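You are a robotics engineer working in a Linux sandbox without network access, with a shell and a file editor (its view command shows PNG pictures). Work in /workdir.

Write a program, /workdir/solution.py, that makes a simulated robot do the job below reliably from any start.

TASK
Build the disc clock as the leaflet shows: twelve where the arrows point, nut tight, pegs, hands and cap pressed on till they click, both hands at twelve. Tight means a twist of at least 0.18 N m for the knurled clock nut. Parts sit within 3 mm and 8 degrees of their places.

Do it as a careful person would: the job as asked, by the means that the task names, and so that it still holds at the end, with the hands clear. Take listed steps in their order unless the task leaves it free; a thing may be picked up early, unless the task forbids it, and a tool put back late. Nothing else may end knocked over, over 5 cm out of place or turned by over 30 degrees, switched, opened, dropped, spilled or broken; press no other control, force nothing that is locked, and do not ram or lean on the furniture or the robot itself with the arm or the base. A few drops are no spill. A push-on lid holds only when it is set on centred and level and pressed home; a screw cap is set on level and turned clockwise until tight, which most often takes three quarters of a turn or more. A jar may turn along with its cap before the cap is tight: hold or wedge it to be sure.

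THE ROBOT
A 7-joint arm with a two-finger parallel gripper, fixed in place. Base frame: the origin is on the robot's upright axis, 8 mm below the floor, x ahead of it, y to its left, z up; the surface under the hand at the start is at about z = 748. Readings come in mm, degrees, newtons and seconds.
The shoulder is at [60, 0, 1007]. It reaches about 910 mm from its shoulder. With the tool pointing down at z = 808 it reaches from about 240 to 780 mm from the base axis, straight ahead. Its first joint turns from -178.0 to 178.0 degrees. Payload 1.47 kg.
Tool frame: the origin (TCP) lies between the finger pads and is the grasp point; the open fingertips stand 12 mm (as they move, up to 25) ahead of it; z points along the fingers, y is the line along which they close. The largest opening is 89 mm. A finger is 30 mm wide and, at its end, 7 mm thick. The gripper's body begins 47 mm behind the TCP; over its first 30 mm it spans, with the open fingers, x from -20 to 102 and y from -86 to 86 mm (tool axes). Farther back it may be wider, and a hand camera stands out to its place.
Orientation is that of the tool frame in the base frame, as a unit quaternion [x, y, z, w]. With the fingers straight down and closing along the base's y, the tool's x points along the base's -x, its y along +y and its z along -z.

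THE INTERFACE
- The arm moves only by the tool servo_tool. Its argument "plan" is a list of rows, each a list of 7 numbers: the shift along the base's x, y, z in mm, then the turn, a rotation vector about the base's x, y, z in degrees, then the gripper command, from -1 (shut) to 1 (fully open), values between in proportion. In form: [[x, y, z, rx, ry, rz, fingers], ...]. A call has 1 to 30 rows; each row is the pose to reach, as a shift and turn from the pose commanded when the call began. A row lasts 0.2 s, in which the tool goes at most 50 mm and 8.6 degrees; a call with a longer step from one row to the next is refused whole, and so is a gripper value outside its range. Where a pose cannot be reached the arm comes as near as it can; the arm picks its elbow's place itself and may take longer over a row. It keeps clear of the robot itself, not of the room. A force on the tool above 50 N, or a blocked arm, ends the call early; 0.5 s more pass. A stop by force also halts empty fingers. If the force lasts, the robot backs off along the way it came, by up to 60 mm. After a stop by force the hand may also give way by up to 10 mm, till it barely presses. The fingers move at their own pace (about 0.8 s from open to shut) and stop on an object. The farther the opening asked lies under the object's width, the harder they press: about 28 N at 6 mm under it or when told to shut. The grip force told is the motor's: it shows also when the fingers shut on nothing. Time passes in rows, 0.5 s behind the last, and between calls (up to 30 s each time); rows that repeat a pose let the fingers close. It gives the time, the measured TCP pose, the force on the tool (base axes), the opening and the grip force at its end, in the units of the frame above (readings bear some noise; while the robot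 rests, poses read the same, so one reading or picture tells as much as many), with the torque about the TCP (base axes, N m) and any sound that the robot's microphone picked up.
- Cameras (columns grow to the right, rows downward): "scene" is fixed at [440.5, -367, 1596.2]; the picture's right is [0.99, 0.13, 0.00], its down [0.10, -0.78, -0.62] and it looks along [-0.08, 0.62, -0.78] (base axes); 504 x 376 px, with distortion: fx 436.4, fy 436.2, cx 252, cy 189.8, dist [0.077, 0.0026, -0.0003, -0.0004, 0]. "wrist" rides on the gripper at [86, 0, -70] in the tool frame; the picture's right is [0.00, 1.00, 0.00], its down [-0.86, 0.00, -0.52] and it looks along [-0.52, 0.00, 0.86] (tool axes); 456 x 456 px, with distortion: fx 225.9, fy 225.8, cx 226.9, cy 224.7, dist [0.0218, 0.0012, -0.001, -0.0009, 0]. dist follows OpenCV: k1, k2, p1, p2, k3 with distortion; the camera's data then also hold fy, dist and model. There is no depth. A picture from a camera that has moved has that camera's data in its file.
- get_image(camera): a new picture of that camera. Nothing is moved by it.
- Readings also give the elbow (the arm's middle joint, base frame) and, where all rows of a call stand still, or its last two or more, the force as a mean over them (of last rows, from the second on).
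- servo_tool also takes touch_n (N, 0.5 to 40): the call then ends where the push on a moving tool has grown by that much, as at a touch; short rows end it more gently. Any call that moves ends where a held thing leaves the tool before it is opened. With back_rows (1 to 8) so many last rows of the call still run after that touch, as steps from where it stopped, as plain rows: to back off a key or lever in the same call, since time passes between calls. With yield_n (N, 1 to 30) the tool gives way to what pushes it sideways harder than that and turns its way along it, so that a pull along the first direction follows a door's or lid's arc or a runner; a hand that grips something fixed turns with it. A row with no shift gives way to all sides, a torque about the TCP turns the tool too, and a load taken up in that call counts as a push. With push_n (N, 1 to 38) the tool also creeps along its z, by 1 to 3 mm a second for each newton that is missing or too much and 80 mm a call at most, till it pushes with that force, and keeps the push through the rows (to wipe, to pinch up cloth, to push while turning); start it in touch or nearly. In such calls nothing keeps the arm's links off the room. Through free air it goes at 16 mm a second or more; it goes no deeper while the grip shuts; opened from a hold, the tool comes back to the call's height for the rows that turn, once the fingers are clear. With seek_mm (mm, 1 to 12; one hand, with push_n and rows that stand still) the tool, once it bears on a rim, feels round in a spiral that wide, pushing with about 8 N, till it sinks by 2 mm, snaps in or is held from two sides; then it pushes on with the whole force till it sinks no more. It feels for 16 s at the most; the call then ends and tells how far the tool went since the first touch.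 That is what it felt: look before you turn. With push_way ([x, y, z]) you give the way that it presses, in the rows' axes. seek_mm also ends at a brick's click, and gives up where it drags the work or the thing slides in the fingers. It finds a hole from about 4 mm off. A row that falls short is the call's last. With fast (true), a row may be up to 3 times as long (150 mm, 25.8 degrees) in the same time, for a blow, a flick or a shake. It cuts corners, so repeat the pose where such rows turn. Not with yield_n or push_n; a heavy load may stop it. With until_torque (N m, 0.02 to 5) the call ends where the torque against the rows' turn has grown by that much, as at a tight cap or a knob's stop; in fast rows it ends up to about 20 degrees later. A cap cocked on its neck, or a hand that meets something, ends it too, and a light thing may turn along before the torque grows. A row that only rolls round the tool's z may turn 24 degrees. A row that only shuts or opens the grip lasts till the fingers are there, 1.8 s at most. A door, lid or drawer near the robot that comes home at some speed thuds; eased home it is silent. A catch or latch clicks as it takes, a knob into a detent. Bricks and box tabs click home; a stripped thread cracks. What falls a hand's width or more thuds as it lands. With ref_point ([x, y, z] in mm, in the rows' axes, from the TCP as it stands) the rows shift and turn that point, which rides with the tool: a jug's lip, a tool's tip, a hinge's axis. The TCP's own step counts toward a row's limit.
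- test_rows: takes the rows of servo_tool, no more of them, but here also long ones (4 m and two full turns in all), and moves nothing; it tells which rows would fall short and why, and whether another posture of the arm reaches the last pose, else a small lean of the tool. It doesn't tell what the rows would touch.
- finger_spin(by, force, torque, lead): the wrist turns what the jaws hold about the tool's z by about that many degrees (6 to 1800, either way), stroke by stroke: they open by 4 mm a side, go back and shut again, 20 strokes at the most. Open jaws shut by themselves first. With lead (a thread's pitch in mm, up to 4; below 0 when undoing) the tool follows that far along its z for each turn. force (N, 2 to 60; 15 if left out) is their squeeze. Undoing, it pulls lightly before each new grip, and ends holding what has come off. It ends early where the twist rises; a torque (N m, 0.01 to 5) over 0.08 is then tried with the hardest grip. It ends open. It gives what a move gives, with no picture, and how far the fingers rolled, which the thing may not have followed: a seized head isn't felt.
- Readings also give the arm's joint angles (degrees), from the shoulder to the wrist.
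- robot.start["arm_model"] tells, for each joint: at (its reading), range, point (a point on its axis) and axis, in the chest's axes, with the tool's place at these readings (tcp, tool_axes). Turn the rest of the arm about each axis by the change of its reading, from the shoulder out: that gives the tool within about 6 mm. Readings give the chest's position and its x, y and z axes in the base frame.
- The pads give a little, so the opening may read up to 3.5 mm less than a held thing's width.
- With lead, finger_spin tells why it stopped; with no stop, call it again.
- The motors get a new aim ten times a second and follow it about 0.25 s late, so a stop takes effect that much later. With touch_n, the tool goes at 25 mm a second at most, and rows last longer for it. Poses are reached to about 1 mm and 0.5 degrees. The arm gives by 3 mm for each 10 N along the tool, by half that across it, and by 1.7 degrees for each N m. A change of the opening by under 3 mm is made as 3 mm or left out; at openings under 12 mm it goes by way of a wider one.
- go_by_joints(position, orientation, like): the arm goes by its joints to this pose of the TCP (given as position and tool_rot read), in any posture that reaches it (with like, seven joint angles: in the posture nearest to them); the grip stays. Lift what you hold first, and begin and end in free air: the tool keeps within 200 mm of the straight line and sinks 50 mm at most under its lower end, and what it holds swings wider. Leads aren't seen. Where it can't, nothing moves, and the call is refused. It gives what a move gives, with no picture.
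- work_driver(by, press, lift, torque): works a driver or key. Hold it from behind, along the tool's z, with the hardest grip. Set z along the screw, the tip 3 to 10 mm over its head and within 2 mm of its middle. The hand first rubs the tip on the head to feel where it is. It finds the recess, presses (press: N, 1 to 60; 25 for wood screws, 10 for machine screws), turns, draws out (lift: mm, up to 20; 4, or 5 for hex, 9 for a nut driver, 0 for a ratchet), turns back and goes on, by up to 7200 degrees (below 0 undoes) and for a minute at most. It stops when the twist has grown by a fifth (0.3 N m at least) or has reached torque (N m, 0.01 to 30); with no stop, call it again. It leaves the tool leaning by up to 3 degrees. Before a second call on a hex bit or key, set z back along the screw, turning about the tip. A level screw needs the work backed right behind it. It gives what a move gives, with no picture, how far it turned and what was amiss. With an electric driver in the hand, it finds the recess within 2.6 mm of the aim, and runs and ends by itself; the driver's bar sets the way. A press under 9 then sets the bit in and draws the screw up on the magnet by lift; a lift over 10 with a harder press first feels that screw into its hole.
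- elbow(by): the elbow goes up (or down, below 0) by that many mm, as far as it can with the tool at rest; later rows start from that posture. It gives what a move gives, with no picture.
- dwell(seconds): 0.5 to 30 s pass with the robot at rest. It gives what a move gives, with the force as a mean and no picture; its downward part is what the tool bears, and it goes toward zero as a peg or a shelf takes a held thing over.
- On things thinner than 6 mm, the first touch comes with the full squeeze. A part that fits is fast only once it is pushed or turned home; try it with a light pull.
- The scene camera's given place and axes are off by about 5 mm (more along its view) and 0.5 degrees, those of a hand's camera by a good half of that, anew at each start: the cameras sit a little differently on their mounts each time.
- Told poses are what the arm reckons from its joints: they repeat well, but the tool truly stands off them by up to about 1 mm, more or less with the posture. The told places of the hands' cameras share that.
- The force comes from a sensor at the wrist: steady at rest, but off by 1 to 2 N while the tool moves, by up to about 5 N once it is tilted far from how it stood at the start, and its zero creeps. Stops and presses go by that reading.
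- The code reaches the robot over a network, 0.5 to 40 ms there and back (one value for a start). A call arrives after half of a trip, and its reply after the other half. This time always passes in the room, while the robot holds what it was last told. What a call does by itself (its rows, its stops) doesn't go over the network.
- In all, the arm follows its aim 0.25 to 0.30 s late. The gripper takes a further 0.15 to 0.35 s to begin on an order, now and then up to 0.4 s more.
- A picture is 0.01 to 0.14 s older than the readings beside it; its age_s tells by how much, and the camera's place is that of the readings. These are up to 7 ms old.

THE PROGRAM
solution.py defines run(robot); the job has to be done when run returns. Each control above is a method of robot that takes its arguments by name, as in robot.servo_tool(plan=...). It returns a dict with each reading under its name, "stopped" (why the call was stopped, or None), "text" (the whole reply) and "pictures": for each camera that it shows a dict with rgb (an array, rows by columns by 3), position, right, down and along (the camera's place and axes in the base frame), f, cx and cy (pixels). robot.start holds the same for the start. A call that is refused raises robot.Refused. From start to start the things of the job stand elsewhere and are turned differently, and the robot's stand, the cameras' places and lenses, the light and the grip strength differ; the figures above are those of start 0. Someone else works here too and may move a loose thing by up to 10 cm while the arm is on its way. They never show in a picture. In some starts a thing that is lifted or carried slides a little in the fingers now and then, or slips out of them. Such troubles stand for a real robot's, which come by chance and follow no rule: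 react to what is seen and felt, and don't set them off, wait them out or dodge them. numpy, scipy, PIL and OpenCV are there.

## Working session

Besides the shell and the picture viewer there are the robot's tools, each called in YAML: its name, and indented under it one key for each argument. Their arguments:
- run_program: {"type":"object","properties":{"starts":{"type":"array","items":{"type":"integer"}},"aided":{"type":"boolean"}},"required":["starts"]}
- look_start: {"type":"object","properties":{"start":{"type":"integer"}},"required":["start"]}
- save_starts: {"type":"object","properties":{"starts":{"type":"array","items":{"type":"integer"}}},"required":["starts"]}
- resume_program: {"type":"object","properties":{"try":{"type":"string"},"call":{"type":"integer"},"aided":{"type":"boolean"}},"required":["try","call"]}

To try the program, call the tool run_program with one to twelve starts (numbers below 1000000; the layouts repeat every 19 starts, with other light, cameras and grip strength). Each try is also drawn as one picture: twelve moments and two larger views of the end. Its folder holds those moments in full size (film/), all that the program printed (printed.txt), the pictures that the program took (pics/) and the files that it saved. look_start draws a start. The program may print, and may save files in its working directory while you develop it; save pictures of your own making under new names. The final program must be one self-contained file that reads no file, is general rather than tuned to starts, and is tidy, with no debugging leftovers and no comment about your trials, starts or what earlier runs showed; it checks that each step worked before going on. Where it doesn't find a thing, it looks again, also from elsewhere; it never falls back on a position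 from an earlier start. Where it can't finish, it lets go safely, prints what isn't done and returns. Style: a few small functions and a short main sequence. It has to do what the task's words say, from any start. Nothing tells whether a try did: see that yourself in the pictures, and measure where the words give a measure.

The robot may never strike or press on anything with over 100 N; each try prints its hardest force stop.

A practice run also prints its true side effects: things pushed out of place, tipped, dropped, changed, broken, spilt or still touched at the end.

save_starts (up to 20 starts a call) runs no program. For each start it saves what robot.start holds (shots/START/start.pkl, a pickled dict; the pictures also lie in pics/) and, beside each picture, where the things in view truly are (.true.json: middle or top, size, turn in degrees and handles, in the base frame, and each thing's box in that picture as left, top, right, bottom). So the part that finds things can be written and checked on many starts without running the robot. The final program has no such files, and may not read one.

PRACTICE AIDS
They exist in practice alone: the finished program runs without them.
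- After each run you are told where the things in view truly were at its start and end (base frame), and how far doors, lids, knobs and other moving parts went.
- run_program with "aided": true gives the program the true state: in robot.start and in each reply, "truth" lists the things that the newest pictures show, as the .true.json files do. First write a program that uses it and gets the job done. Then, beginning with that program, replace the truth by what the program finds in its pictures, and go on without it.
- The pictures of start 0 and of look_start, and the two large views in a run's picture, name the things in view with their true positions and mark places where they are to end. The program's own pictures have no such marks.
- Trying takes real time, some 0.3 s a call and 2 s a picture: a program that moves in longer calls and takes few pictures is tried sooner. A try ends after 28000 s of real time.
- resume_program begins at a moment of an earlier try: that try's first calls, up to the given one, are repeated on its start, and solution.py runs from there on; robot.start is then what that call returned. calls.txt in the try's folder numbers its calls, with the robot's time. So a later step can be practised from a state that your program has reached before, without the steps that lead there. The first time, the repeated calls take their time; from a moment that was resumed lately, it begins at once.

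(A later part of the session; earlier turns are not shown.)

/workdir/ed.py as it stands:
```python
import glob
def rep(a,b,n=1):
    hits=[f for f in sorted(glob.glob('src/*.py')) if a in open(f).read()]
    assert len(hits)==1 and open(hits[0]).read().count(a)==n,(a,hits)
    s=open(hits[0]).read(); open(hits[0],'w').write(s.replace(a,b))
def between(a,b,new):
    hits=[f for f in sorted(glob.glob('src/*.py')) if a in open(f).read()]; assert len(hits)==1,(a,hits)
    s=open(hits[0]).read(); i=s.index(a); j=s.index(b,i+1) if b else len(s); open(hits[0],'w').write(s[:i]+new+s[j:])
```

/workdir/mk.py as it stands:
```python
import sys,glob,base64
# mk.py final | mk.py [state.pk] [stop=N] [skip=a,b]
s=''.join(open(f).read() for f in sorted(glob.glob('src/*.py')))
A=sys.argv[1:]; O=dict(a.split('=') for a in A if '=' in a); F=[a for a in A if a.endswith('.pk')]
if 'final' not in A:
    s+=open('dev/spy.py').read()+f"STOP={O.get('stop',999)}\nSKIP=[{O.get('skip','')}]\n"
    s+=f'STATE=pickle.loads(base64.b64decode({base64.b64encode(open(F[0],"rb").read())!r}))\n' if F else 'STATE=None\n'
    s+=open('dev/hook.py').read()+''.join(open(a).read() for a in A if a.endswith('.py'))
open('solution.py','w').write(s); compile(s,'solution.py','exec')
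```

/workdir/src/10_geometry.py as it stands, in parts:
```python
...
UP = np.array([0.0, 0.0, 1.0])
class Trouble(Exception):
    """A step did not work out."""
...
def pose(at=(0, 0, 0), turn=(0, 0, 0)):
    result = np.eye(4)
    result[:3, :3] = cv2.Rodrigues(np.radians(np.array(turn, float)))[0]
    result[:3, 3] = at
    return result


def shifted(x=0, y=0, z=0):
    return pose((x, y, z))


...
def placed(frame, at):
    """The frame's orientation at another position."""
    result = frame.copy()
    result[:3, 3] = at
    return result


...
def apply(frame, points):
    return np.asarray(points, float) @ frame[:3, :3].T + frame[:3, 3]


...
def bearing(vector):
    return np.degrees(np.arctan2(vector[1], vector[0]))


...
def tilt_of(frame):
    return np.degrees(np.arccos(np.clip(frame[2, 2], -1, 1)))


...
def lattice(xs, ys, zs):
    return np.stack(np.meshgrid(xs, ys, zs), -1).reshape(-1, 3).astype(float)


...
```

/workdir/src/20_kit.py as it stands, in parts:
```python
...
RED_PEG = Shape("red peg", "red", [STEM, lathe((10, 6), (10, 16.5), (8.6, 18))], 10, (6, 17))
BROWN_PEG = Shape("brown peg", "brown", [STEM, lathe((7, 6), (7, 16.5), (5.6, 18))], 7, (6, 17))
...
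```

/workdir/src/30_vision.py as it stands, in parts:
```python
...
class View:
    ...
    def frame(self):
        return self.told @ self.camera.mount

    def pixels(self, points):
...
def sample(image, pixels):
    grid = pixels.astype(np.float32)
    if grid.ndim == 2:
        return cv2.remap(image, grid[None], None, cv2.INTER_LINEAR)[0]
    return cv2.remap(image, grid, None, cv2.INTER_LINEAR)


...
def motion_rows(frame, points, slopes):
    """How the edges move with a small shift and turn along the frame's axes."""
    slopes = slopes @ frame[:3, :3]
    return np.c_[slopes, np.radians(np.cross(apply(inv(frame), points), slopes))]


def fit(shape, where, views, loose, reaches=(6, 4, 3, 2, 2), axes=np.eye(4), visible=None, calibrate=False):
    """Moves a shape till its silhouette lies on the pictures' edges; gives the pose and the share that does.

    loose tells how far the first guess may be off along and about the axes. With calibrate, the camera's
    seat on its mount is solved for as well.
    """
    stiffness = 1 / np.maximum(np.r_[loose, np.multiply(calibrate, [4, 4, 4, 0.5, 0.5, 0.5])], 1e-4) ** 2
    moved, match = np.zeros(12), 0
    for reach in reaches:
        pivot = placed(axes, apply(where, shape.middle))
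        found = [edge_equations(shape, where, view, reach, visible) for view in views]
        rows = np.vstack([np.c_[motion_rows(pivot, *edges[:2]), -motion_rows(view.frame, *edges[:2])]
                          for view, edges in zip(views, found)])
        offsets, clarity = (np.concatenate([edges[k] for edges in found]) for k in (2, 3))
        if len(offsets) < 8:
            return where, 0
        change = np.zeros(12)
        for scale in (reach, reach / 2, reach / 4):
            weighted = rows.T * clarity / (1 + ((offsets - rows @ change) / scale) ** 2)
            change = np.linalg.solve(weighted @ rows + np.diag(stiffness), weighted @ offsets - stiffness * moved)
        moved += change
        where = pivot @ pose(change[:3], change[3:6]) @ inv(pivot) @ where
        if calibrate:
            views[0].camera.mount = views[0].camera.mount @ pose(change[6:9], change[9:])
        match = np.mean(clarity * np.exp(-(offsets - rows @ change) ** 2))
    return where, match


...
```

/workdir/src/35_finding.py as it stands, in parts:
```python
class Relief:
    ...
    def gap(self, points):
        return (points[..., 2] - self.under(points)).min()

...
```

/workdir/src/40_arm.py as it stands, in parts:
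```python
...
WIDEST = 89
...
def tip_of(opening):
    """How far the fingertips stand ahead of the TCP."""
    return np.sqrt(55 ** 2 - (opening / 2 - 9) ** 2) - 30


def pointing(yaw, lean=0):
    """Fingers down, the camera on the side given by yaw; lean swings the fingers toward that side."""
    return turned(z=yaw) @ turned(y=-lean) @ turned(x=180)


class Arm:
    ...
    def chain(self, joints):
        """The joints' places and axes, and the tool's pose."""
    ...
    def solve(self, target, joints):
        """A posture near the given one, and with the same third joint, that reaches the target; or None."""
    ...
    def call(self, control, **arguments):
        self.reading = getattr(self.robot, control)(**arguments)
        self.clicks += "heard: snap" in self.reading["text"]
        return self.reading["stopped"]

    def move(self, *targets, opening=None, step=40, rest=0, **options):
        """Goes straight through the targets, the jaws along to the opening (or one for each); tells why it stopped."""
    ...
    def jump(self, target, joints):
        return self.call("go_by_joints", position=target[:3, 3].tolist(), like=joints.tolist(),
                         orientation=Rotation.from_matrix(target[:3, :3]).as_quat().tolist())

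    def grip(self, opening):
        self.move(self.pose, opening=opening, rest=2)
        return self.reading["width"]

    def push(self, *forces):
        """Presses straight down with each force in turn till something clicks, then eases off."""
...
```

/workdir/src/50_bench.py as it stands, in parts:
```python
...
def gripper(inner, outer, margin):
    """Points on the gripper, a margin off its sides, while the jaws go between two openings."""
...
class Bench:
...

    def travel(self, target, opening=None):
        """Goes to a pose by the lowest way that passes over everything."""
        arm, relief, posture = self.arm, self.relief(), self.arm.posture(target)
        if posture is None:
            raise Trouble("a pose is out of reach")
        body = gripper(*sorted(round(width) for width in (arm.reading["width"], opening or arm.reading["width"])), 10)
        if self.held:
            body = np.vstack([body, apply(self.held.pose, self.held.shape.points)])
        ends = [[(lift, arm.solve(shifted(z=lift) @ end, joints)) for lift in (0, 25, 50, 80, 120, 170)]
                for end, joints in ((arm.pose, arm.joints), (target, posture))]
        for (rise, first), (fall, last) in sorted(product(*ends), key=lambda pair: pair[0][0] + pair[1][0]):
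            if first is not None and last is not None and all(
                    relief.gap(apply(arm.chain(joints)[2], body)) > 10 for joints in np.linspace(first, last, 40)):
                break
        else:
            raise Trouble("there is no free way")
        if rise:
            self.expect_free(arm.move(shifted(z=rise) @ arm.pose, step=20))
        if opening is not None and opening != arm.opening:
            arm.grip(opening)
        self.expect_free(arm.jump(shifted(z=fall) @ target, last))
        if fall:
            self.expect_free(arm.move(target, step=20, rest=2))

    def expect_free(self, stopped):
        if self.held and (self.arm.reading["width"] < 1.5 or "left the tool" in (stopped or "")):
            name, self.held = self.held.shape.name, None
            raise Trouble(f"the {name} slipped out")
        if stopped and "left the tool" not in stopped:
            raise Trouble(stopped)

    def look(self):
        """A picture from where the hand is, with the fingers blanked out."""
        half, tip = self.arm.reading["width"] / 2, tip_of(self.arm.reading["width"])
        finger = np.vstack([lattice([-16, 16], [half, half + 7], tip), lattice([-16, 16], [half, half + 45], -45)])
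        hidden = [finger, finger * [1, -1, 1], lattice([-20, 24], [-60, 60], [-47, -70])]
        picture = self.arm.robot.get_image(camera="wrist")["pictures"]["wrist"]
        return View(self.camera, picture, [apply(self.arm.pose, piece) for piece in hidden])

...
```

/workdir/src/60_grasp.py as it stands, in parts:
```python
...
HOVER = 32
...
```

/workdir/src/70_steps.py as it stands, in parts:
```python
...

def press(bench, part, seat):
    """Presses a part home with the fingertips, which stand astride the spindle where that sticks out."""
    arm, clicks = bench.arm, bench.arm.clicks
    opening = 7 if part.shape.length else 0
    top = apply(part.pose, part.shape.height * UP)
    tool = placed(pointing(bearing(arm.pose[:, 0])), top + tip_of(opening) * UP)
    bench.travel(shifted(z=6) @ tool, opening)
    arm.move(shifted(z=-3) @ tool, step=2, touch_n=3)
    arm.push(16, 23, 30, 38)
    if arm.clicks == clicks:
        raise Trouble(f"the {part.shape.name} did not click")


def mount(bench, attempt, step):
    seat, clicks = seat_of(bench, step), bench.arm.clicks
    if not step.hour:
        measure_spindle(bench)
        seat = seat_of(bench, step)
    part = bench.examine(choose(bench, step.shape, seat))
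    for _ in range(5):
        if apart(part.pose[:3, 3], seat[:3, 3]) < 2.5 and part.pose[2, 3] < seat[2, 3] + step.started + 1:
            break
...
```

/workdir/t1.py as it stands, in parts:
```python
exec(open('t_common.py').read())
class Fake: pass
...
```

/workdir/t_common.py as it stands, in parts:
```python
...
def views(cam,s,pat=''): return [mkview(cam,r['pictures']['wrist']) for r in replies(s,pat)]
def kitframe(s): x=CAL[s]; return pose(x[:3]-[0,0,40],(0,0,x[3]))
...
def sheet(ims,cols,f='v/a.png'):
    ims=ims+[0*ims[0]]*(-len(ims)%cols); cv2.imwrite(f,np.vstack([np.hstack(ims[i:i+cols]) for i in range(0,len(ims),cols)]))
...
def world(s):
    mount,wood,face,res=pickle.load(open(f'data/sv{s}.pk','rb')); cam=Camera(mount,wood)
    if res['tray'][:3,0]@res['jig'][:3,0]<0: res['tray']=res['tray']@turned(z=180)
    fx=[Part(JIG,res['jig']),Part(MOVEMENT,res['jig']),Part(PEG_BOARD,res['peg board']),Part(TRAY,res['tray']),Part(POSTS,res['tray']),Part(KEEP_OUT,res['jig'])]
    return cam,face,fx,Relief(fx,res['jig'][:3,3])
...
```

View /workdir/start0/pics/000_scene.png

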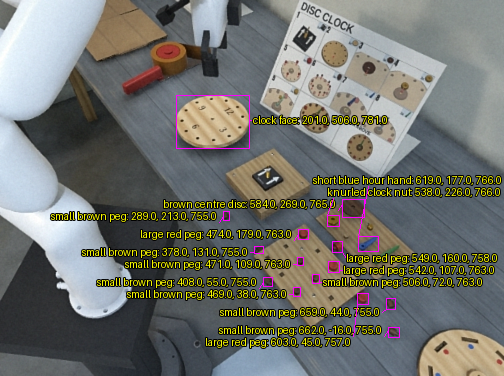

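```bash
cd /workdir && tail -22 runs/022_start5/log.txt | cut -c1-260; echo; awk '/^#69[0-9] |^#70[0-9] |^#71[0-9] /{p=1} /^#720/{p=0} p' runs/022_start1/log.txt | cut -c1-260
```

```text
#24 image
#25 go_by {'like': [17.4, 5.6, 0.0, 128.6, -0.0, 33.9, 0.0]} t34 [543.1 151.3 884.8] F [ 0.  -0.2  0.1] w 88.9 q [-2  0  0]  
#26 image
#27 go_by {'like': [24.9, 22.8, 0.0, 112.1, -0.0, 21.1, 0.0]} t35 [630.2 265.4 875.2] F [-0.1 -0.2 -0.1] w 88.9 q [ 2 -1  1]  
#28 image
#29 go_by {'like': [43.7, -8.8, 0.0, 138.9, -0.0, 49.9, 0.0]} t37 [ 251.2 -137.   151.5] F [ 0.3 -0.   0.3] w 88.9 q [5 1 0]  
#30 image
#31 go_by {'like': [45.7, 21.8, 0.0, 95.2, -0.0, 63.0, 0.0]} t39 [252.7  44.  181.3] F [-0.4 -0.3 -0.1] w 88.9 q [1 0 0]  
#32 image
#33 go_by {'like': [20.6, 1.3, 0.0, 125.6, -0.0, 53.0, 0.0]} t41 [ 431.5 -132.   163.3] F [ 0.3 -0.2 -0. ] w 88.9 q [-9  0  0]  
#34 image
#35 go_by {'like': [28.6, 31.9, 0.0, 83.7, -0.0, 64.4, 0.0]} t43 [435.3  45.9 158.8] F [0.1 0.1 0.3] w 88.9 q [0 0 0]  
#36 image
#37 go_by {'like': [4.7, 23.3, 0.0, 98.0, -0.0, 58.7, 0.0]} t45 [ 616.3 -128.6  152.5] F [ 0.1 -0.1 -0.2] w 88.9 q [0 0 0]  
#38 image
#39 go_by {'like': [14.7, 64.4, 0.0, 29.0, -0.0, 86.6, 0.0]} t47 [619.3  49.2 152.1] F [ 0.1  0.1 -0.1] w 88.9 q [ 2 -2  1]  
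#40 image
scan 17 
=== mount_face [] call 40 cpu 12 real 55
!!! TROUBLE there is no free way call 40
!!! TROUBLE there is no free way call 40
END call 40 cpu 12 real 55

#690 servo {'plan': 3} t1282 [255.    0.4  87.9] F [-0.2  0.1 -0.2] w 24.0 q [10 -1  2] <blue  [254.4  20.6  64.2] in[20.1 -0.6 23.7] tilt 0/0> 
let go hour hand [255.    0.4  65.4] t0 y90 m1.00 <true[-0.6  0.1 -1.3] t0>
=== mount [('minute hand', 0)] call 690 cpu 58 real 1653
#691 servo {'plan': 2} t1283 [255.2   0.2 112.4] F [-0.5  0.5 -0.6] w 24.0 q [10  0  1] <blue  [254.4  20.6  64.2] in[20.3 -0.9 48.2] tilt 0/0> 
#692 servo {'plan': 3} t1285 [255.2   0.3 112.3] F [-0.5  0.5 -0.8] w 88.8 q [10  0  1] <blue  [254.4  20.6  64.2] in[20.2 -0.8 48.1] tilt 0/0> 
#693 go_by {'like': [5.1, -3.9, 0.0, 138.0, -0.0, 45.9, 97.1]} t1288 [275.4  -3.  130.4] F [ 0.1  0.1 -0.4] w 88.8 q [11  1 96] <blue  [254.4  20.6  64.2] in[-24.4 -20.2  66.1] tilt 0/0> 
#694 image
#695 go_by {'like': [8.0, 0.4, 0.0, 133.1, 0.0, 46.6, 0.0]} t1290 [254.3  21.1 130.3] F [-0.2  0.1  0. ] w 88.8 q [10  0  0] <blue  [254.4  20.6  64.2] in[-0.5 -0.  66.1] tilt 0/0> 
#696 image
#697 go_by {'like': [10.9, -4.0, 0.0, 138.0, 0.0, 45.9, -97.1]} t1293 [234.5  -4.9 130.1] F [ 0.1  0.1 -0.6] w 88.8 q [  9   1 -98] <blue  [254.4  20.6  64.2] in[-24.7  20.8  65.9] tilt 0/0> 
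#698 image
 fit measure_spindle nut [ 0.3 -0.   0.4]  m0.54
#699 go_by {'like': [-23.4, 23.3, 0.0, 118.4, -1.0, 26.3, -96.9]} t1295 [546.1  76.2  65.3] F [-0.5  0.5 -0.7] w 88.8 q [ -1   0 -97]  
#700 image
#701 servo {'plan': 2} t1297 [547.2  75.9  90.2] F [-0.1  0.5 -0.7] w 88.8 q [ -1   0 -98]  
#702 go_by {'like': [-25.6, 26.3, 0.0, 112.5, 0.0, 29.2, 0.0]} t1300 [577.7  85.3  70.6] F [-0.4  0.3 -0.7] w 88.8 q [-1  1  0]  
#703 image
#704 go_by {'like': [-27.7, 30.3, 0.0, 102.6, 0.0, 47.1, 97.9]} t1303 [588.1  62.8  66.9] F [-0.3  0.2 -0.3] w 88.8 q [-1  0 98]  
#705 image
examined minute hand [572.   59.5  17.6] t0 y90 m0.85 <-> im 705
#706 go_by {'like': [-26.6, 25.5, 0.0, 104.5, 0.0, 49.9, -33.0]} t1306 [572.3  59.9  97.7] F [-0.5  0.4 -0.5] w 88.8 q [  2  -1 -32]  
#707 servo {'plan': 4} t1308 [572.   59.4  71.1] F [-0.4  0.  -0.5] w 88.8 q [  2  -1 -32]  
#708 image
 fit pick minute hand [-0.2 -0.7  0. ]  m0.91
#709 servo {'plan': 3} t1310 [572.   59.4  71.3] F [-0.4 -0.1 -0.5] w 28.3 q [  2  -1 -32]  
#710 servo {'plan': 9, 'touch_n': 5} t1312 [572.   59.7  39.9] F [-0.1  0.1 -0.5] w 28.3 q [  2  -1 -33]  
#711 servo {'plan': 3} t1314 [571.8  59.6  39.9] F [ 0.   0.2 -0.6] w 16.1 q [  2  -1 -33]  
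picked sc1.00 o12 lean0 w16.1 at [-0.2 -0.  22.2] <->
#712 servo {'plan': 3} t1315 [571.5  58.9  89.9] F [-0.3  0.1 -0.9] w 16.1 q [  2  -1 -33]  
#713 go_by {'like': [7.9, -3.0, 0.0, 137.7, 0.3, 45.1, 0.7]} t1317 [356.4  47.2 120.5] F [-4.5 -2.9  1.2] w 0.0 q [ -1   1 -12] <brown [326.2  40.6  47.2] in[ -6.5 -30.   73.4] tilt 0/0> stopped: the held thing left the tool; the commanded pose is now the meas
!!! TROUBLE the minute hand slipped out call 713
#714 servo {'plan': 3} t1320 [347.6  54.2 122.3] F [-0.1 -0.1 -0.7] w 88.8 q [  0   0 -11] <brown [326.2  40.6  47.2] in[-13.7 -22.2  74.9] tilt 0/1> 
#715 go_by {'like': [10.9, -4.0, 0.0, 138.0, 0.0, 46.0, -97.1]} t1322 [234.4  -4.  130. ] F [-0.1  0.4 -0.4] w 88.8 q [  8   0 -98] <blue  [254.4  20.6  64.2] in[-24.3  20.2  65.9] tilt 0/0> 
#716 image
#717 go_by {'like': [8.0, 0.4, 0.0, 133.1, 0.0, 46.6, 0.0]} t1325 [254.6  20.7 130. ] F [-0.1  0.1 -0.3] w 88.8 q [8 0 0] <blue  [254.4  20.6  64.2] in[-0.1  0.1 65.8] tilt 0/0> 
#718 image
#719 go_by {'like': [5.1, -4.0, 0.0, 138.0, -0.0, 46.0, 97.1]} t1328 [276.1  -3.  130.2] F [-0.2  0.8 -0.2] w 88.8 q [ 8  0 97] <blue  [254.4  20.6  64.2] in[-25.1 -20.2  65.9] tilt 0/0> 
```

View /workdir/runs/022_start1/film.png

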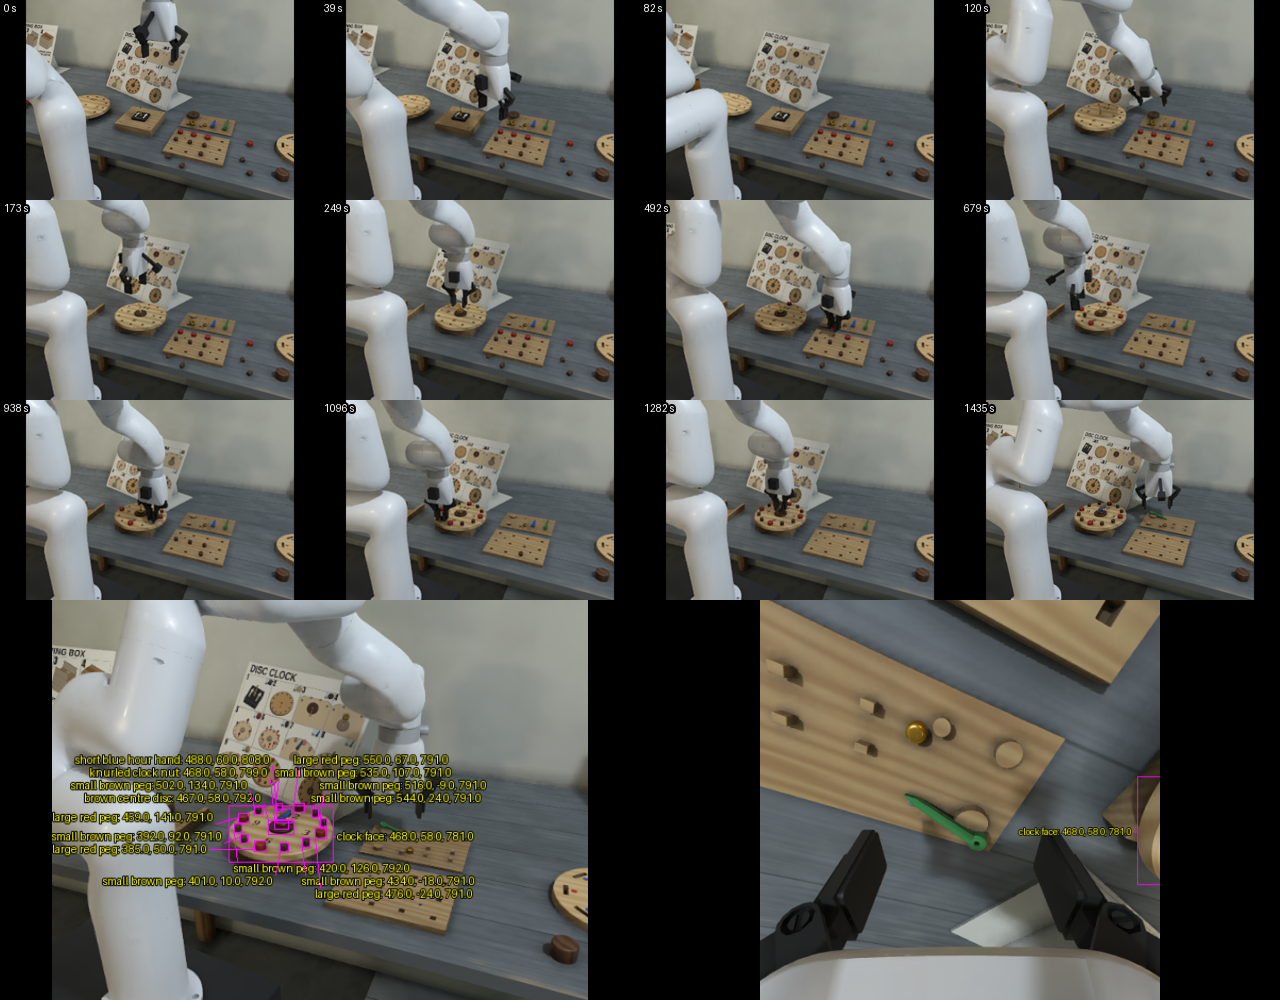

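```bash
cd /workdir && grep -v '^#' runs/022_start1/log.txt | grep -E '===|push|let go|TROUBLE|fit insert' | sed -n 1,200p | cut -c1-170 | head -130
```

```text
=== survey [] call 0 cpu 0 real 0
=== mount_face [] call 38 cpu 11 real 50
=== mount [('centre disc', 0)] call 71 cpu 12 real 99
 fit insert centre disc [ 0.1 -1.6 -0.1]  m0.63
 push (4,) clicks 0 [254.5  -0.3  47.4] <true[-0.5 -0.2 -0.2] t1>
 push (4,) clicks 0 [254.9  -0.2  45.4] <true[-0.8 -0.3 -0.2] t1>
let go centre disc [254.9  -0.2  48.4] t0 y100 m1.00 <true[-0.8 -0.3 -0.2] t0>
=== mount [('nut', 0)] call 108 cpu 14 real 162
!!! TROUBLE the nut is not where it was call 116
 fit insert nut [ 0.  -0.7  0.1]  m0.70
 push (3,) clicks 0 [254.6   0.1  55.9] <true[-0.5  0.4 -0.7] t0>
let go nut [254.6   0.1  59.9] t0 y-110 m1.00 <true[-0.5  0.4 -0.7] t0>
=== mount [('red peg', 12)] call 174 cpu 25 real 524
 fit insert hole [-0.2  0.  -0. ]  m0.97
 fit insert red peg [ 0.3  0.4 -0. ]  m0.46
 push (11,) clicks 0 [254.3  83.4  42.5] <true[-0.7  0.6 -1.3] t0>
let go red peg [254.3  83.5  54. ] t0 y71 m1.00 <true[-0.7  0.6 -0.3] t0>
 push (16, 23, 30, 38) clicks 1 [254.6  80.7  80.9] <red p [254.6  84.   47.2] in[ 2.9 -2.4 33.7] tilt 0/1>
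=== mount [('red peg', 3)] call 199 cpu 27 real 574
 fit insert hole [-0.4 -0.7 -0. ]  m0.94
 fit insert red peg [ 0.  0. -0.]  m0.50
 push (11,) clicks 2 [337.8  -1.5  39.8] <true[-0.2  0.6 -1.7] t1>
let go red peg [337.7  -1.6  51.3] t1 y91 m1.00 <true[-0.2  0.6 -1.7] t1>
=== mount [('red peg', 6)] call 220 cpu 29 real 612
 fit insert hole [-2.8  0.2  0. ]  m0.98
 fit insert red peg [ 0.  -0.4 -0. ]  m0.73
 push (11,) clicks 2 [253.6 -83.3  42.8] <true[-0.8  0.4 -0.6] t0>
let go red peg [253.5 -83.3  54.2] t0 y130 m1.00 <true[-0.8  0.4 -0.6] t0>
 push (16, 23, 30, 38) clicks 3 [253.9 -86.1  81. ] <red p [252.8 -82.9  47.2] in[ 3.5 -0.8 33.8] tilt 0/0>
=== mount [('red peg', 9)] call 249 cpu 31 real 672
 fit insert hole [-0.5  1.2 -0. ]  m0.96
 fit insert red peg [ 0.1 -0.5 -0. ]  m0.71
 push (11,) clicks 3 [172.2  -0.6  42.4] <true[-0.7  0.4 -0.3] t0>
let go red peg [172.2  -0.6  53.9] t0 y-130 m1.00 <true[-0.7  0.4 -0.3] t0>
 push (16, 23, 30, 38) clicks 4 [172.7  -1.8  80.7] <red p [171.6  -0.2  47.2] in[ 2.  -0.6 33.5] tilt 0/0>
=== mount [('brown peg', 1)] call 276 cpu 33 real 730
let go brown peg [673.8 -16.4   6.7] t90 y45 m1.00 <true[ 3.3 -3.9 -0.6] t90>
let go brown peg [211.3 -44.3  56.8] t0 y35 m1.00 <true[-1.5 -0.5 -0.2] t0>
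 fit insert hole [-0.2 -0.1 -0. ]  m0.95
 fit insert brown peg [-0.7 -1.3  0. ]  m0.49
 push (11,) clicks 5 [296.2  71.8  38.8] <true[-0.7  0.5 -0.6] t0>
let go brown peg [296.3  71.8  50.3] t1 y11 m1.00 <true[-0.7  0.5 -0.6] t0>
=== mount [('brown peg', 2)] call 338 cpu 38 real 835
let go brown peg [211.7 -44.1  57.4] t0 y25 m1.00 <true[ 0.2  0.  -0.7] t0>
 fit insert hole [ 0.1 -1.2 -0. ]  m0.93
 fit insert brown peg [-0.1 -1.2  0. ]  m0.52
 push (11,) clicks 5 [326.8  40.8  44.4] <true[-0.6  0.9 -0.3] t0>
 push (11,) clicks 5 [327.3  39.9  43. ] <true[-0.1  0.6 -0.9] t0>
let go brown peg [327.2  39.9  54.5] t0 y40 m1.00 <true[-1.1  0.7 -0.9] t1>
 push (16, 23, 30, 38) clicks 6 [327.5  37.2  80.7] <brown [327.1  40.5  47.2] in[ 3.7 -0.7 33.5] tilt 1/1>
=== mount [('brown peg', 11)] call 391 cpu 41 real 957
let go brown peg [211.7 -43.9  56.9] t0 y5 m1.00 <true[ 0.1 -0.2 -0.2] t0>
 fit insert hole [ 2.5  0.8 -0. ]  m0.97
 fit insert brown peg [ 0.4 -0.7 -0. ]  m0.50
 push (11,) clicks 6 [214.9  72.3  42.2] <true[-0.8  0.1 -1. ] t1>
let go brown peg [214.8  72.4  53.7] t0 y-70 m1.00 <true[-0.8  0.1 -0. ] t1>
 push (16, 23, 30, 38) clicks 7 [215.1  71.3  80.4] <brown [214.   72.5  47.2] in[ 1.6 -0.4 33.2] tilt 1/0>
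=== mount [('brown peg', 4)] call 437 cpu 44 real 1047
let go brown peg [211.3 -44.2  57.6] t0 y25 m1.00 <true[ 0.5  0.1 -0.9] t0>
 fit insert hole [-0.7 -2.   0. ]  m0.92
 fit insert brown peg [-0.1 -1.2  0. ]  m0.39
 push (11,) clicks 7 [326.  -43.2  45.2] <true[-0.3  0.4 -1. ] t0>
 push (11,) clicks 7 [326.  -43.3  43.6] <true[-0.2  0.5 -1.4] t1>
let go brown peg [326.  -43.4  55.1] t0 y-110 m1.00 <true[-0.2  0.5 -1.4] t1>
 push (16, 23, 30, 38) clicks 8 [325.9 -46.6  80.9] <brown [325.7 -42.8  47.2] in[ 4.3 -0.5 33.6] tilt 0/1>
=== mount [('brown peg', 10)] call 492 cpu 47 real 1167
 fit insert hole [ 1.9  2.4 -0. ]  m0.94
 fit insert brown peg [ 0.1 -0.4  0. ]  m0.47
 push (11,) clicks 8 [184.4  42.5  43.3] <true[-1.   0.2 -1.2] t1>
let go brown peg [184.4  42.6  54.8] t0 y100 m1.00 <true[-0.7  2.2 -0.2] t11>
 push (16, 23, 30, 38) clicks 9 [184.9  36.5  80.7] <brown [183.5  42.7  47.2] in[ 6.8 -0.  33.4] tilt 1/1>
=== mount [('brown peg', 5)] call 524 cpu 49 real 1244
 fit insert hole [-1.1 -1.3  0. ]  m0.92
 fit insert brown peg [-0.2 -2.3  0. ]  m0.29
 push (11,) clicks 10 [295.8 -72.5  39.6] <true[-0.5  1.  -1.4] t1>
let go brown peg [295.8 -72.6  51.1] t0 y90 m1.00 <true[-0.5  1.  -0.4] t1>
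=== mount [('brown peg', 7)] call 547 cpu 51 real 1295
 fit insert hole [-1.5  0.7 -0. ]  m0.94
 fit insert brown peg [ 0.1 -1.1  0. ]  m0.32
 push (11,) clicks 10 [212.4 -71.7  45.4] <true[-0.5  0.5 -1.2] t0>
 push (11,) clicks 10 [212.4 -70.7  42.6] <true[-0.6 -0.4 -0.4] t3>
let go brown peg [212.4 -70.8  54.1] t0 y-100 m1.00 <true[-0.3  1.6 -0.4] t14>
 push (16, 23, 30, 38) clicks 10 [209.9 -61.   82.6] <brown [210.1 -59.9  51.2] in[ 1.4  0.3 31.4] tilt 90/1>
!!! TROUBLE the brown peg did not click call 584
let go brown peg [202.  -30.5  59.7] t0 y30 m1.00 <true[-0.7 -0.2 -3. ] t0>
 fit insert hole [-1.9  0.2 -0. ]  m0.95
 fit insert brown peg [ 0.1 -1.1  0. ]  m0.40
 push (11,) clicks 10 [212.1 -71.7  44.8] <true[-0.2  0.4 -0.6] t1>
 push (11,) clicks 10 [212.  -71.8  42.4] <true[-0.2  0.6 -0.2] t1>
let go brown peg [212.  -71.8  53.9] t0 y-80 m1.00 <true[ 0.6 -1.5  0.8] t14>
 push (16, 23, 30, 38) clicks 11 [211.5 -70.7  80.7] <brown [211.8 -71.2  47.2] in[-0.1  0.3 33.5] tilt 1/1>
=== mount [('brown peg', 8)] call 636 cpu 55 real 1546
 fit insert hole [-1.5  0.9 -0. ]  m0.95
 fit insert brown peg [ 0.  -0.1 -0. ]  m0.34
 push (11,) clicks 12 [182.2 -40.8  40.4] <true[-0.1  0.1 -1.3] t4>
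let go brown peg [182.2 -40.7  51.9] t0 y131 m1.00 <true[-0.1  0.1 -1.3] t4>
=== mount [('hour hand', 0)] call 659 cpu 57 real 1601
 fit insert hour hand [-0.  0. -0.]  m0.61
 push (10,) clicks 13 [255.    0.4  61.9] <true[-0.6  0.1 -1.3] t0>
let go hour hand [255.    0.4  65.4] t0 y90 m1.00 <true[-0.6  0.1 -1.3] t0>
=== mount [('minute hand', 0)] call 690 cpu 58 real 1653
!!! TROUBLE the minute hand slipped out call 713
!!! TROUBLE the minute hand cannot be taken where it lies call 740
!!! TROUBLE the minute hand cannot be taken where it lies call 754
!!! TROUBLE the minute hand cannot be taken where it lies call 768
!!! TROUBLE the minute hand cannot be taken where it lies call 782
!!! TROUBLE the minute hand cannot be taken where it lies call 797
```

```bash
cd /workdir && cat > t_leaf.py <<'E'
exec(open('t_common.py').read())
ims=[]
for s in range(1,20):
    cam,face,fx,rel=world(s); K=kitframe(s)
    vs=views(cam,s,'survey')
    xs,ys=np.arange(-300,900,3.),np.arange(420,-240,-3.)
    grid=apply(K,lattice(xs,ys,0).reshape(len(ys),-1,3))
    acc=np.zeros(grid.shape); W=np.zeros(grid.shape[:2])
    for v in vs:
        px=v.pixels(grid); w=sample(v.open,px)*(100/norm(grid-v.frame[:3,3],axis=2))**30
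        acc+=sample(v.rgb,px)*w[...,None]; W+=w
    im=np.ascontiguousarray((acc/(W[...,None]+1e-99))[...,::-1].clip(0,255).astype('u1'))
    for x in range(-200,900,100): cv2.line(im,((x+300)//3,(420-160)//3),((x+300)//3,(420-150)//3),(0,0,255) if x%400 else (0,255,255),1)
    cv2.putText(im,str(s),(3,15),0,.5,(0,255,0),1)
    ims.append(im)
sheet(ims,4)
E
ls data/1 | head -5; python t_leaf.py
```

```text
calls.txt
film
film.png
im_001_survey.pkl
im_002_survey.pkl
```

View /workdir/v/a.png

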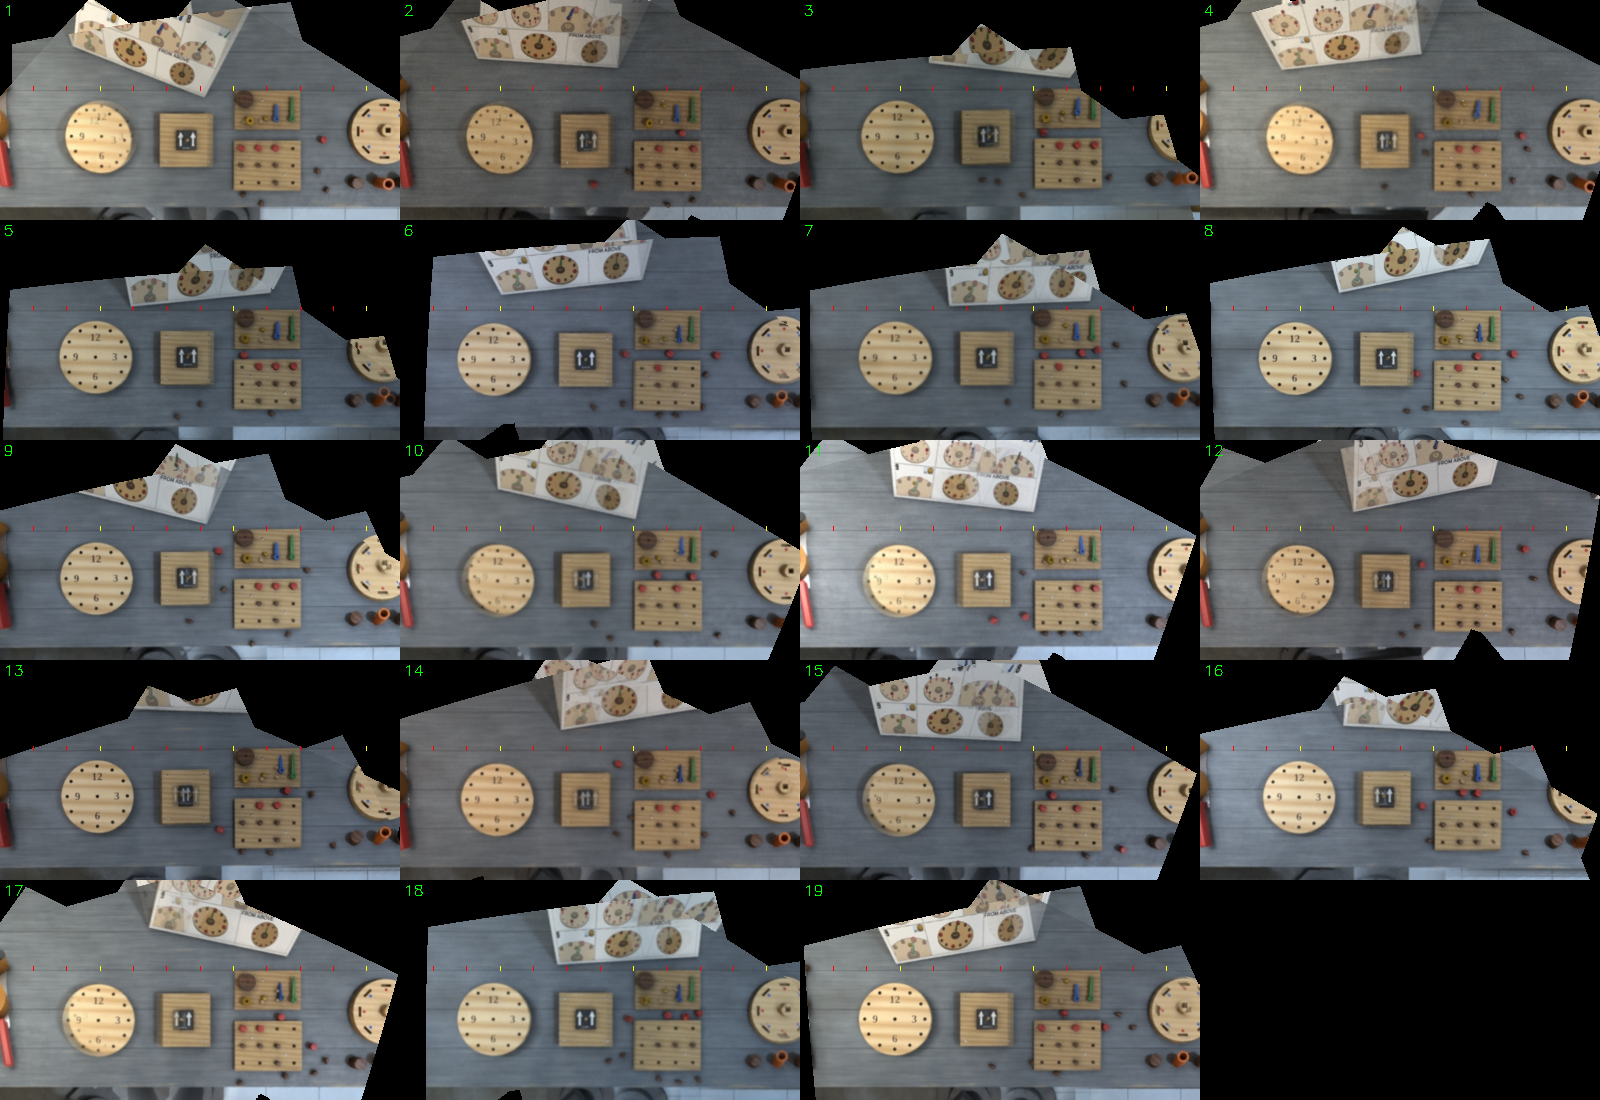

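```bash
cd /workdir && cat > e1.py <<'E'
from ed import *
between('    def travel(self, target, opening=None):','    def expect_free','''    def route(self, target, body):
        """The lowest way to a pose that passes over everything: how far to rise, the postures, how far to come down."""
        arm, relief, posture = self.arm, self.relief(), self.arm.posture(target)
        if posture is None:
            raise Trouble("a pose is out of reach")
        ends = [[(lift, arm.solve(shifted(z=lift) @ end, joints)) for lift in (0, 25, 50, 80, 120, 170)]
                for end, joints in ((arm.pose, arm.joints), (target, posture))]
        ends = sorted(product(*ends), key=lambda pair: pair[0][0] + pair[1][0])
        drawn_in = [np.r_[joints[0], -10, 0, 130, 0, 55, joints[6]] for joints in (arm.joints, posture)]
        for detour, ((rise, first), (fall, last)) in product(([], drawn_in), ends):
            postures = [first, *detour, last]
            if first is not None and last is not None and all(
                    relief.gap(apply(arm.chain(joints)[2], body)) > 10
                    for joints in np.vstack(np.linspace(postures[:-1], postures[1:], 40))):
                return rise, postures[1:], fall
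        raise Trouble("there is no free way")

    def travel(self, target, opening=None):
        arm, width = self.arm, round(self.arm.reading["width"])
        body = gripper(*sorted([width, width if opening is None else opening]), 10)
        if self.held:
            body = np.vstack([body, apply(self.held.pose, self.held.shape.points)])
        rise, (*detour, last), fall = self.route(target, body)
        if rise:
            self.expect_free(arm.move(shifted(z=rise) @ arm.pose, step=20))
        if opening not in (None, arm.opening):
            arm.grip(opening)
        for joints in detour:
            self.expect_free(arm.jump(arm.chain(joints)[2], joints))
        self.expect_free(arm.jump(shifted(z=fall) @ target, last))
        if fall:
            self.expect_free(arm.move(target, step=20, rest=2))

''')
rep('''        self.reading = getattr(self.robot, control)(**arguments)
''','''        try:
            self.reading = getattr(self.robot, control)(**arguments)
        except self.robot.Refused as refusal:
            raise Trouble(f"the arm refused a move: {refusal}") from refusal
''')
between('def press(bench, part, seat):','def mount(bench','''def top_of(bench, part, seat):
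    """Where the middle of a started part's top is. A peg may lean in its hole once it is let go."""
    top = part.shape.height * UP
    if part.shape in (RED_PEG, BROWN_PEG):
        bench.travel(shifted(z=HOVER) @ placed(pointing(bearing(bench.arm.pose[:, 0])), part.middle + 20 * UP), WIDEST)
        seen, match = fit(part.shape, part.pose, [bench.look()], [0.3, 0.3, 0.5, 15, 15, 0], (10, 6, 4, 3, 2), pivot=2 * UP)
        part.pose = seen if match > 0.4 else part.pose
    return apply(part.pose, top)


def press(bench, part, seat):
    """Presses a part home with the fingertips, which stand astride the spindle where that sticks out."""
    arm, clicks = bench.arm, bench.arm.clicks
    opening, top = 7 if part.shape.length else 0, top_of(bench, part, seat)
    tool = placed(pointing(bearing(arm.pose[:, 0])), top + tip_of(opening) * UP)
    bench.travel(shifted(z=6) @ tool, opening)
    arm.move(shifted(z=-3) @ tool, step=2, touch_n=2)
    if tilt_of(part.pose) > 4:
        righted = pose((apply(part.pose, 2 * UP) - top) * [1, 1, 0]) @ arm.pose
        arm.move(arm.pose, arm.pose, arm.pose, righted, step=1, rest=2, push_n=3, push_way=[0, 0, -1])
    arm.push(12, 17, 23, 30, 38)
    if arm.clicks == clicks:
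        raise Trouble(f"the {part.shape.name} did not click")


''')
rep('''axes=np.eye(4), visible=None, calibrate=False):''','''axes=np.eye(4), pivot=None, visible=None, calibrate=False):''')
rep('''        pivot = placed(axes, apply(where, shape.middle))
''','''        hinge = placed(axes, apply(where, shape.middle if pivot is None else pivot))
''')
rep('motion_rows(pivot, *edges[:2])','motion_rows(hinge, *edges[:2])')
rep('where = pivot @ pose(change[:3], change[3:6]) @ inv(pivot) @ where','where = hinge @ pose(change[:3], change[3:6]) @ inv(hinge) @ where')
E
python e1.py && python mk.py runs/022_start1/state_0690.pk && echo ok
```

```text
ok
```

resume_program:
  try: "022_start1"
  call: 690
  aided: true

```text
start 1: the program ran to its end; ended at 1590 s after 247 calls; force stops 0; side effects: none; picture: runs/023_start1/film.png
truly, at the start (base frame, mm): clock face middle [439.0, 311.0, 776.0], turned -83.0 degrees; brown centre disc middle [606.0, -108.0, 760.0], turned -91.0 degrees; small brown peg middle [328.0, -135.0, 750.0], turned -142.0 degrees; small brown peg middle [309.0, -191.0, 750.0], turned -82.0 degrees; small brown peg middle [375.0, -225.0, 758.0], turned -83.0 degrees; small brown peg middle [371.0, -378.0, 750.0], turned -21.0 degrees; small brown peg middle [413.0, -120.0, 758.0], turned -83.0 degrees; small brown peg middle [419.0, -170.0, 758.0], turned -83.0 degrees; small brown peg middle [425.0, -219.0, 758.0], turned -83.0 degrees; small brown peg middle [424.0, -345.0, 750.0], turned 20.0 degrees; large red peg middle [463.0, -114.0, 758.0], turned -83.0 degrees; large red peg middle [469.0, -164.0, 758.0], turned -83.0 degrees; large red peg middle [474.0, -214.0, 758.0], turned -83.0 degrees; large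 red peg middle [516.0, -350.0, 752.0], turned -115.0 degrees; knurled clock nut middle [545.0, -129.0, 759.0], turned -85.0 degrees; short blue hour hand middle [578.0, -203.0, 761.0], turned -83.0 degrees
truly, at the end (base frame, mm): clock face middle [468.0, 58.0, 781.0], turned -84.0 degrees; brown centre disc middle [468.0, 57.0, 792.0], turned 84.0 degrees; small brown peg middle [544.0, 24.0, 791.0], turned 157.0 degrees; small brown peg middle [517.0, -9.0, 791.0], turned 110.0 degrees; small brown peg middle [420.0, 125.0, 792.0], turned -33.0 degrees; small brown peg middle [434.0, -18.0, 791.0], turned 114.0 degrees; small brown peg middle [502.0, 134.0, 791.0], turned -51.0 degrees; small brown peg middle [401.0, 9.0, 792.0], turned -52.0 degrees; small brown peg middle [392.0, 92.0, 791.0], turned -105.0 degrees; small brown peg middle [535.0, 107.0, 791.0], turned 145.0 degrees; large red peg middle [551.0, 67.0, 791.0], turned -100.0 degrees; large red peg middle [477.0, -25.0, 791.0], turned -75.0 degrees; large red peg middle [386.0, 49.0, 791.0], turned -42.0 degrees; large red peg middle [460.0, 140.0, 791.0], turned -52.0 degrees; knurled clock nut middle [468.0, 57.0, 799.0], turned 78.0 degrees; short blue hour hand middle [488.0, 60.0, 808.0], turned -84.0 degrees
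Not done: no minute hand is to be seen
```

```bash
cd /workdir && ./L 023 200; sed -n '/^#709/,/^#716/p' runs/023_start1/log.txt | cut -c1-250
```

```text
##### runs/023_start1
=== mount [('minute hand', 0)] call 690 cpu 1 real 0
 fit measure_spindle nut [0.2 0.1 0.2]  m0.51
examined minute hand [571.9  59.6  18. ] t0 y90 m0.88 <-> im 705
 fit pick minute hand [-0.  -0.3 -0. ]  m0.92
picked sc1.00 o12 lean0 w16.1 at [ 0.1 -0.  22.5] <->
!!! TROUBLE the minute hand slipped out call 713
 fit measure_spindle nut [0.1 0.  0. ]  m0.53
scan 2 
examined minute hand [421.2  87.1  11.2] t0 y-5 m0.74 <-> im 738
 fit pick minute hand [0.2 0.6 0. ]  m0.73
picked sc0.35 o5 lean0 w16.1 at [11.5 -0.  22.5] <->
 fit insert minute hand [-0.2  0.3 -0. ] [ 0.  -0.   0.8] m0.72
 push (10,) clicks 0 [255.5  -0.2  68.3] <->
let go minute hand [255.5  -0.2  71.8] t0 y90 m1.00 <->
 push (12, 17, 23, 30, 38) clicks 0 [255.5  -1.2  99.3] <blue  [255.4  20.5  64.2] in[21.9 -0.1 34.9] tilt 0/0>
!!! TROUBLE the minute hand did not click call 765
 fit measure_spindle nut [0.3 0.2 0.1]  m0.63
!!! TROUBLE the minute hand is not where it was call 779
 fit measure_spindle nut [-0.  -0.  -0.2]  m0.56
scan 1 cap [495.8  63.8  10.1] t0 y90 m0.77
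scan 1 cap [496.1  63.8   9.8] t0 y171 m0.76
!!! TROUBLE no minute hand is to be seen call 831
 fit measure_spindle nut [-0.   0.  -0.3]  m0.55
scan 1 cap [495.8  63.9  10.1] t0 y90 m0.77
scan 1 cap [496.1  63.7  10.1] t0 y175 m0.77
!!! TROUBLE no minute hand is to be seen call 883
 fit measure_spindle nut [0.  0.  0.1]  m0.60
scan 1 cap [495.9  63.8   9.8] t0 y87 m0.76
scan 1 cap [496.1  63.8  10. ] t0 y169 m0.81
!!! TROUBLE no minute hand is to be seen call 937
END call 937 cpu 43 real 360
Not done: no minute hand is to be seen
#709 servo {'plan': 3} t1308 [572.4  60.6  71.6] F [-0.3  0.1 -0.4] w 28.3 q [  2  -1 -32]  
#710 servo {'plan': 9, 'touch_n': 5} t1311 [571.9  59.5  40.5] F [-0.1  0.3 -0.5] w 28.3 q [  2  -1 -32]  
#711 servo {'plan': 3} t1313 [571.9  59.5  40.6] F [-0.1  0.2 -0.5] w 16.1 q [  2  -1 -32]  
picked sc1.00 o12 lean0 w16.1 at [ 0.1 -0.  22.5] <->
#712 servo {'plan': 3} t1314 [571.9  59.5  90.3] F [-0.4  0.1 -0.5] w 16.1 q [  2  -1 -32]  
#713 go_by {'like': [8.0, -3.1, 0.0, 137.7, 0.1, 45.2, 1.5]} t1315 [347.9  55.3 122.9] F [-5.9  3.9  0.5] w 0.0 q [ -2   0 -12] <brown [326.2  40.6  47.2] in[-15.3 -22.   75.5] tilt 0/1> stopped: the held thing left the tool; the commanded pose is no
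!!! TROUBLE the minute hand slipped out call 713
#714 servo {'plan': 3} t1317 [360.4  52.2 122. ] F [ 0.   0.2 -0.5] w 88.8 q [ -2   0 -12] <brown [326.2  40.6  47.2] in[-12.1 -34.4  74.6] tilt 0/0> 
#715 go_by {'like': [10.9, -3.9, 0.0, 138.0, 0.0, 45.9, -97.1]} t1320 [233.5  -4.5 130.3] F [-0.   0.5 -0.5] w 88.8 q [  7   1 -98] <blue  [254.4  20.6  64.2] in[-25.8  20.6  66. ] tilt 0/0> 
#716 image
```

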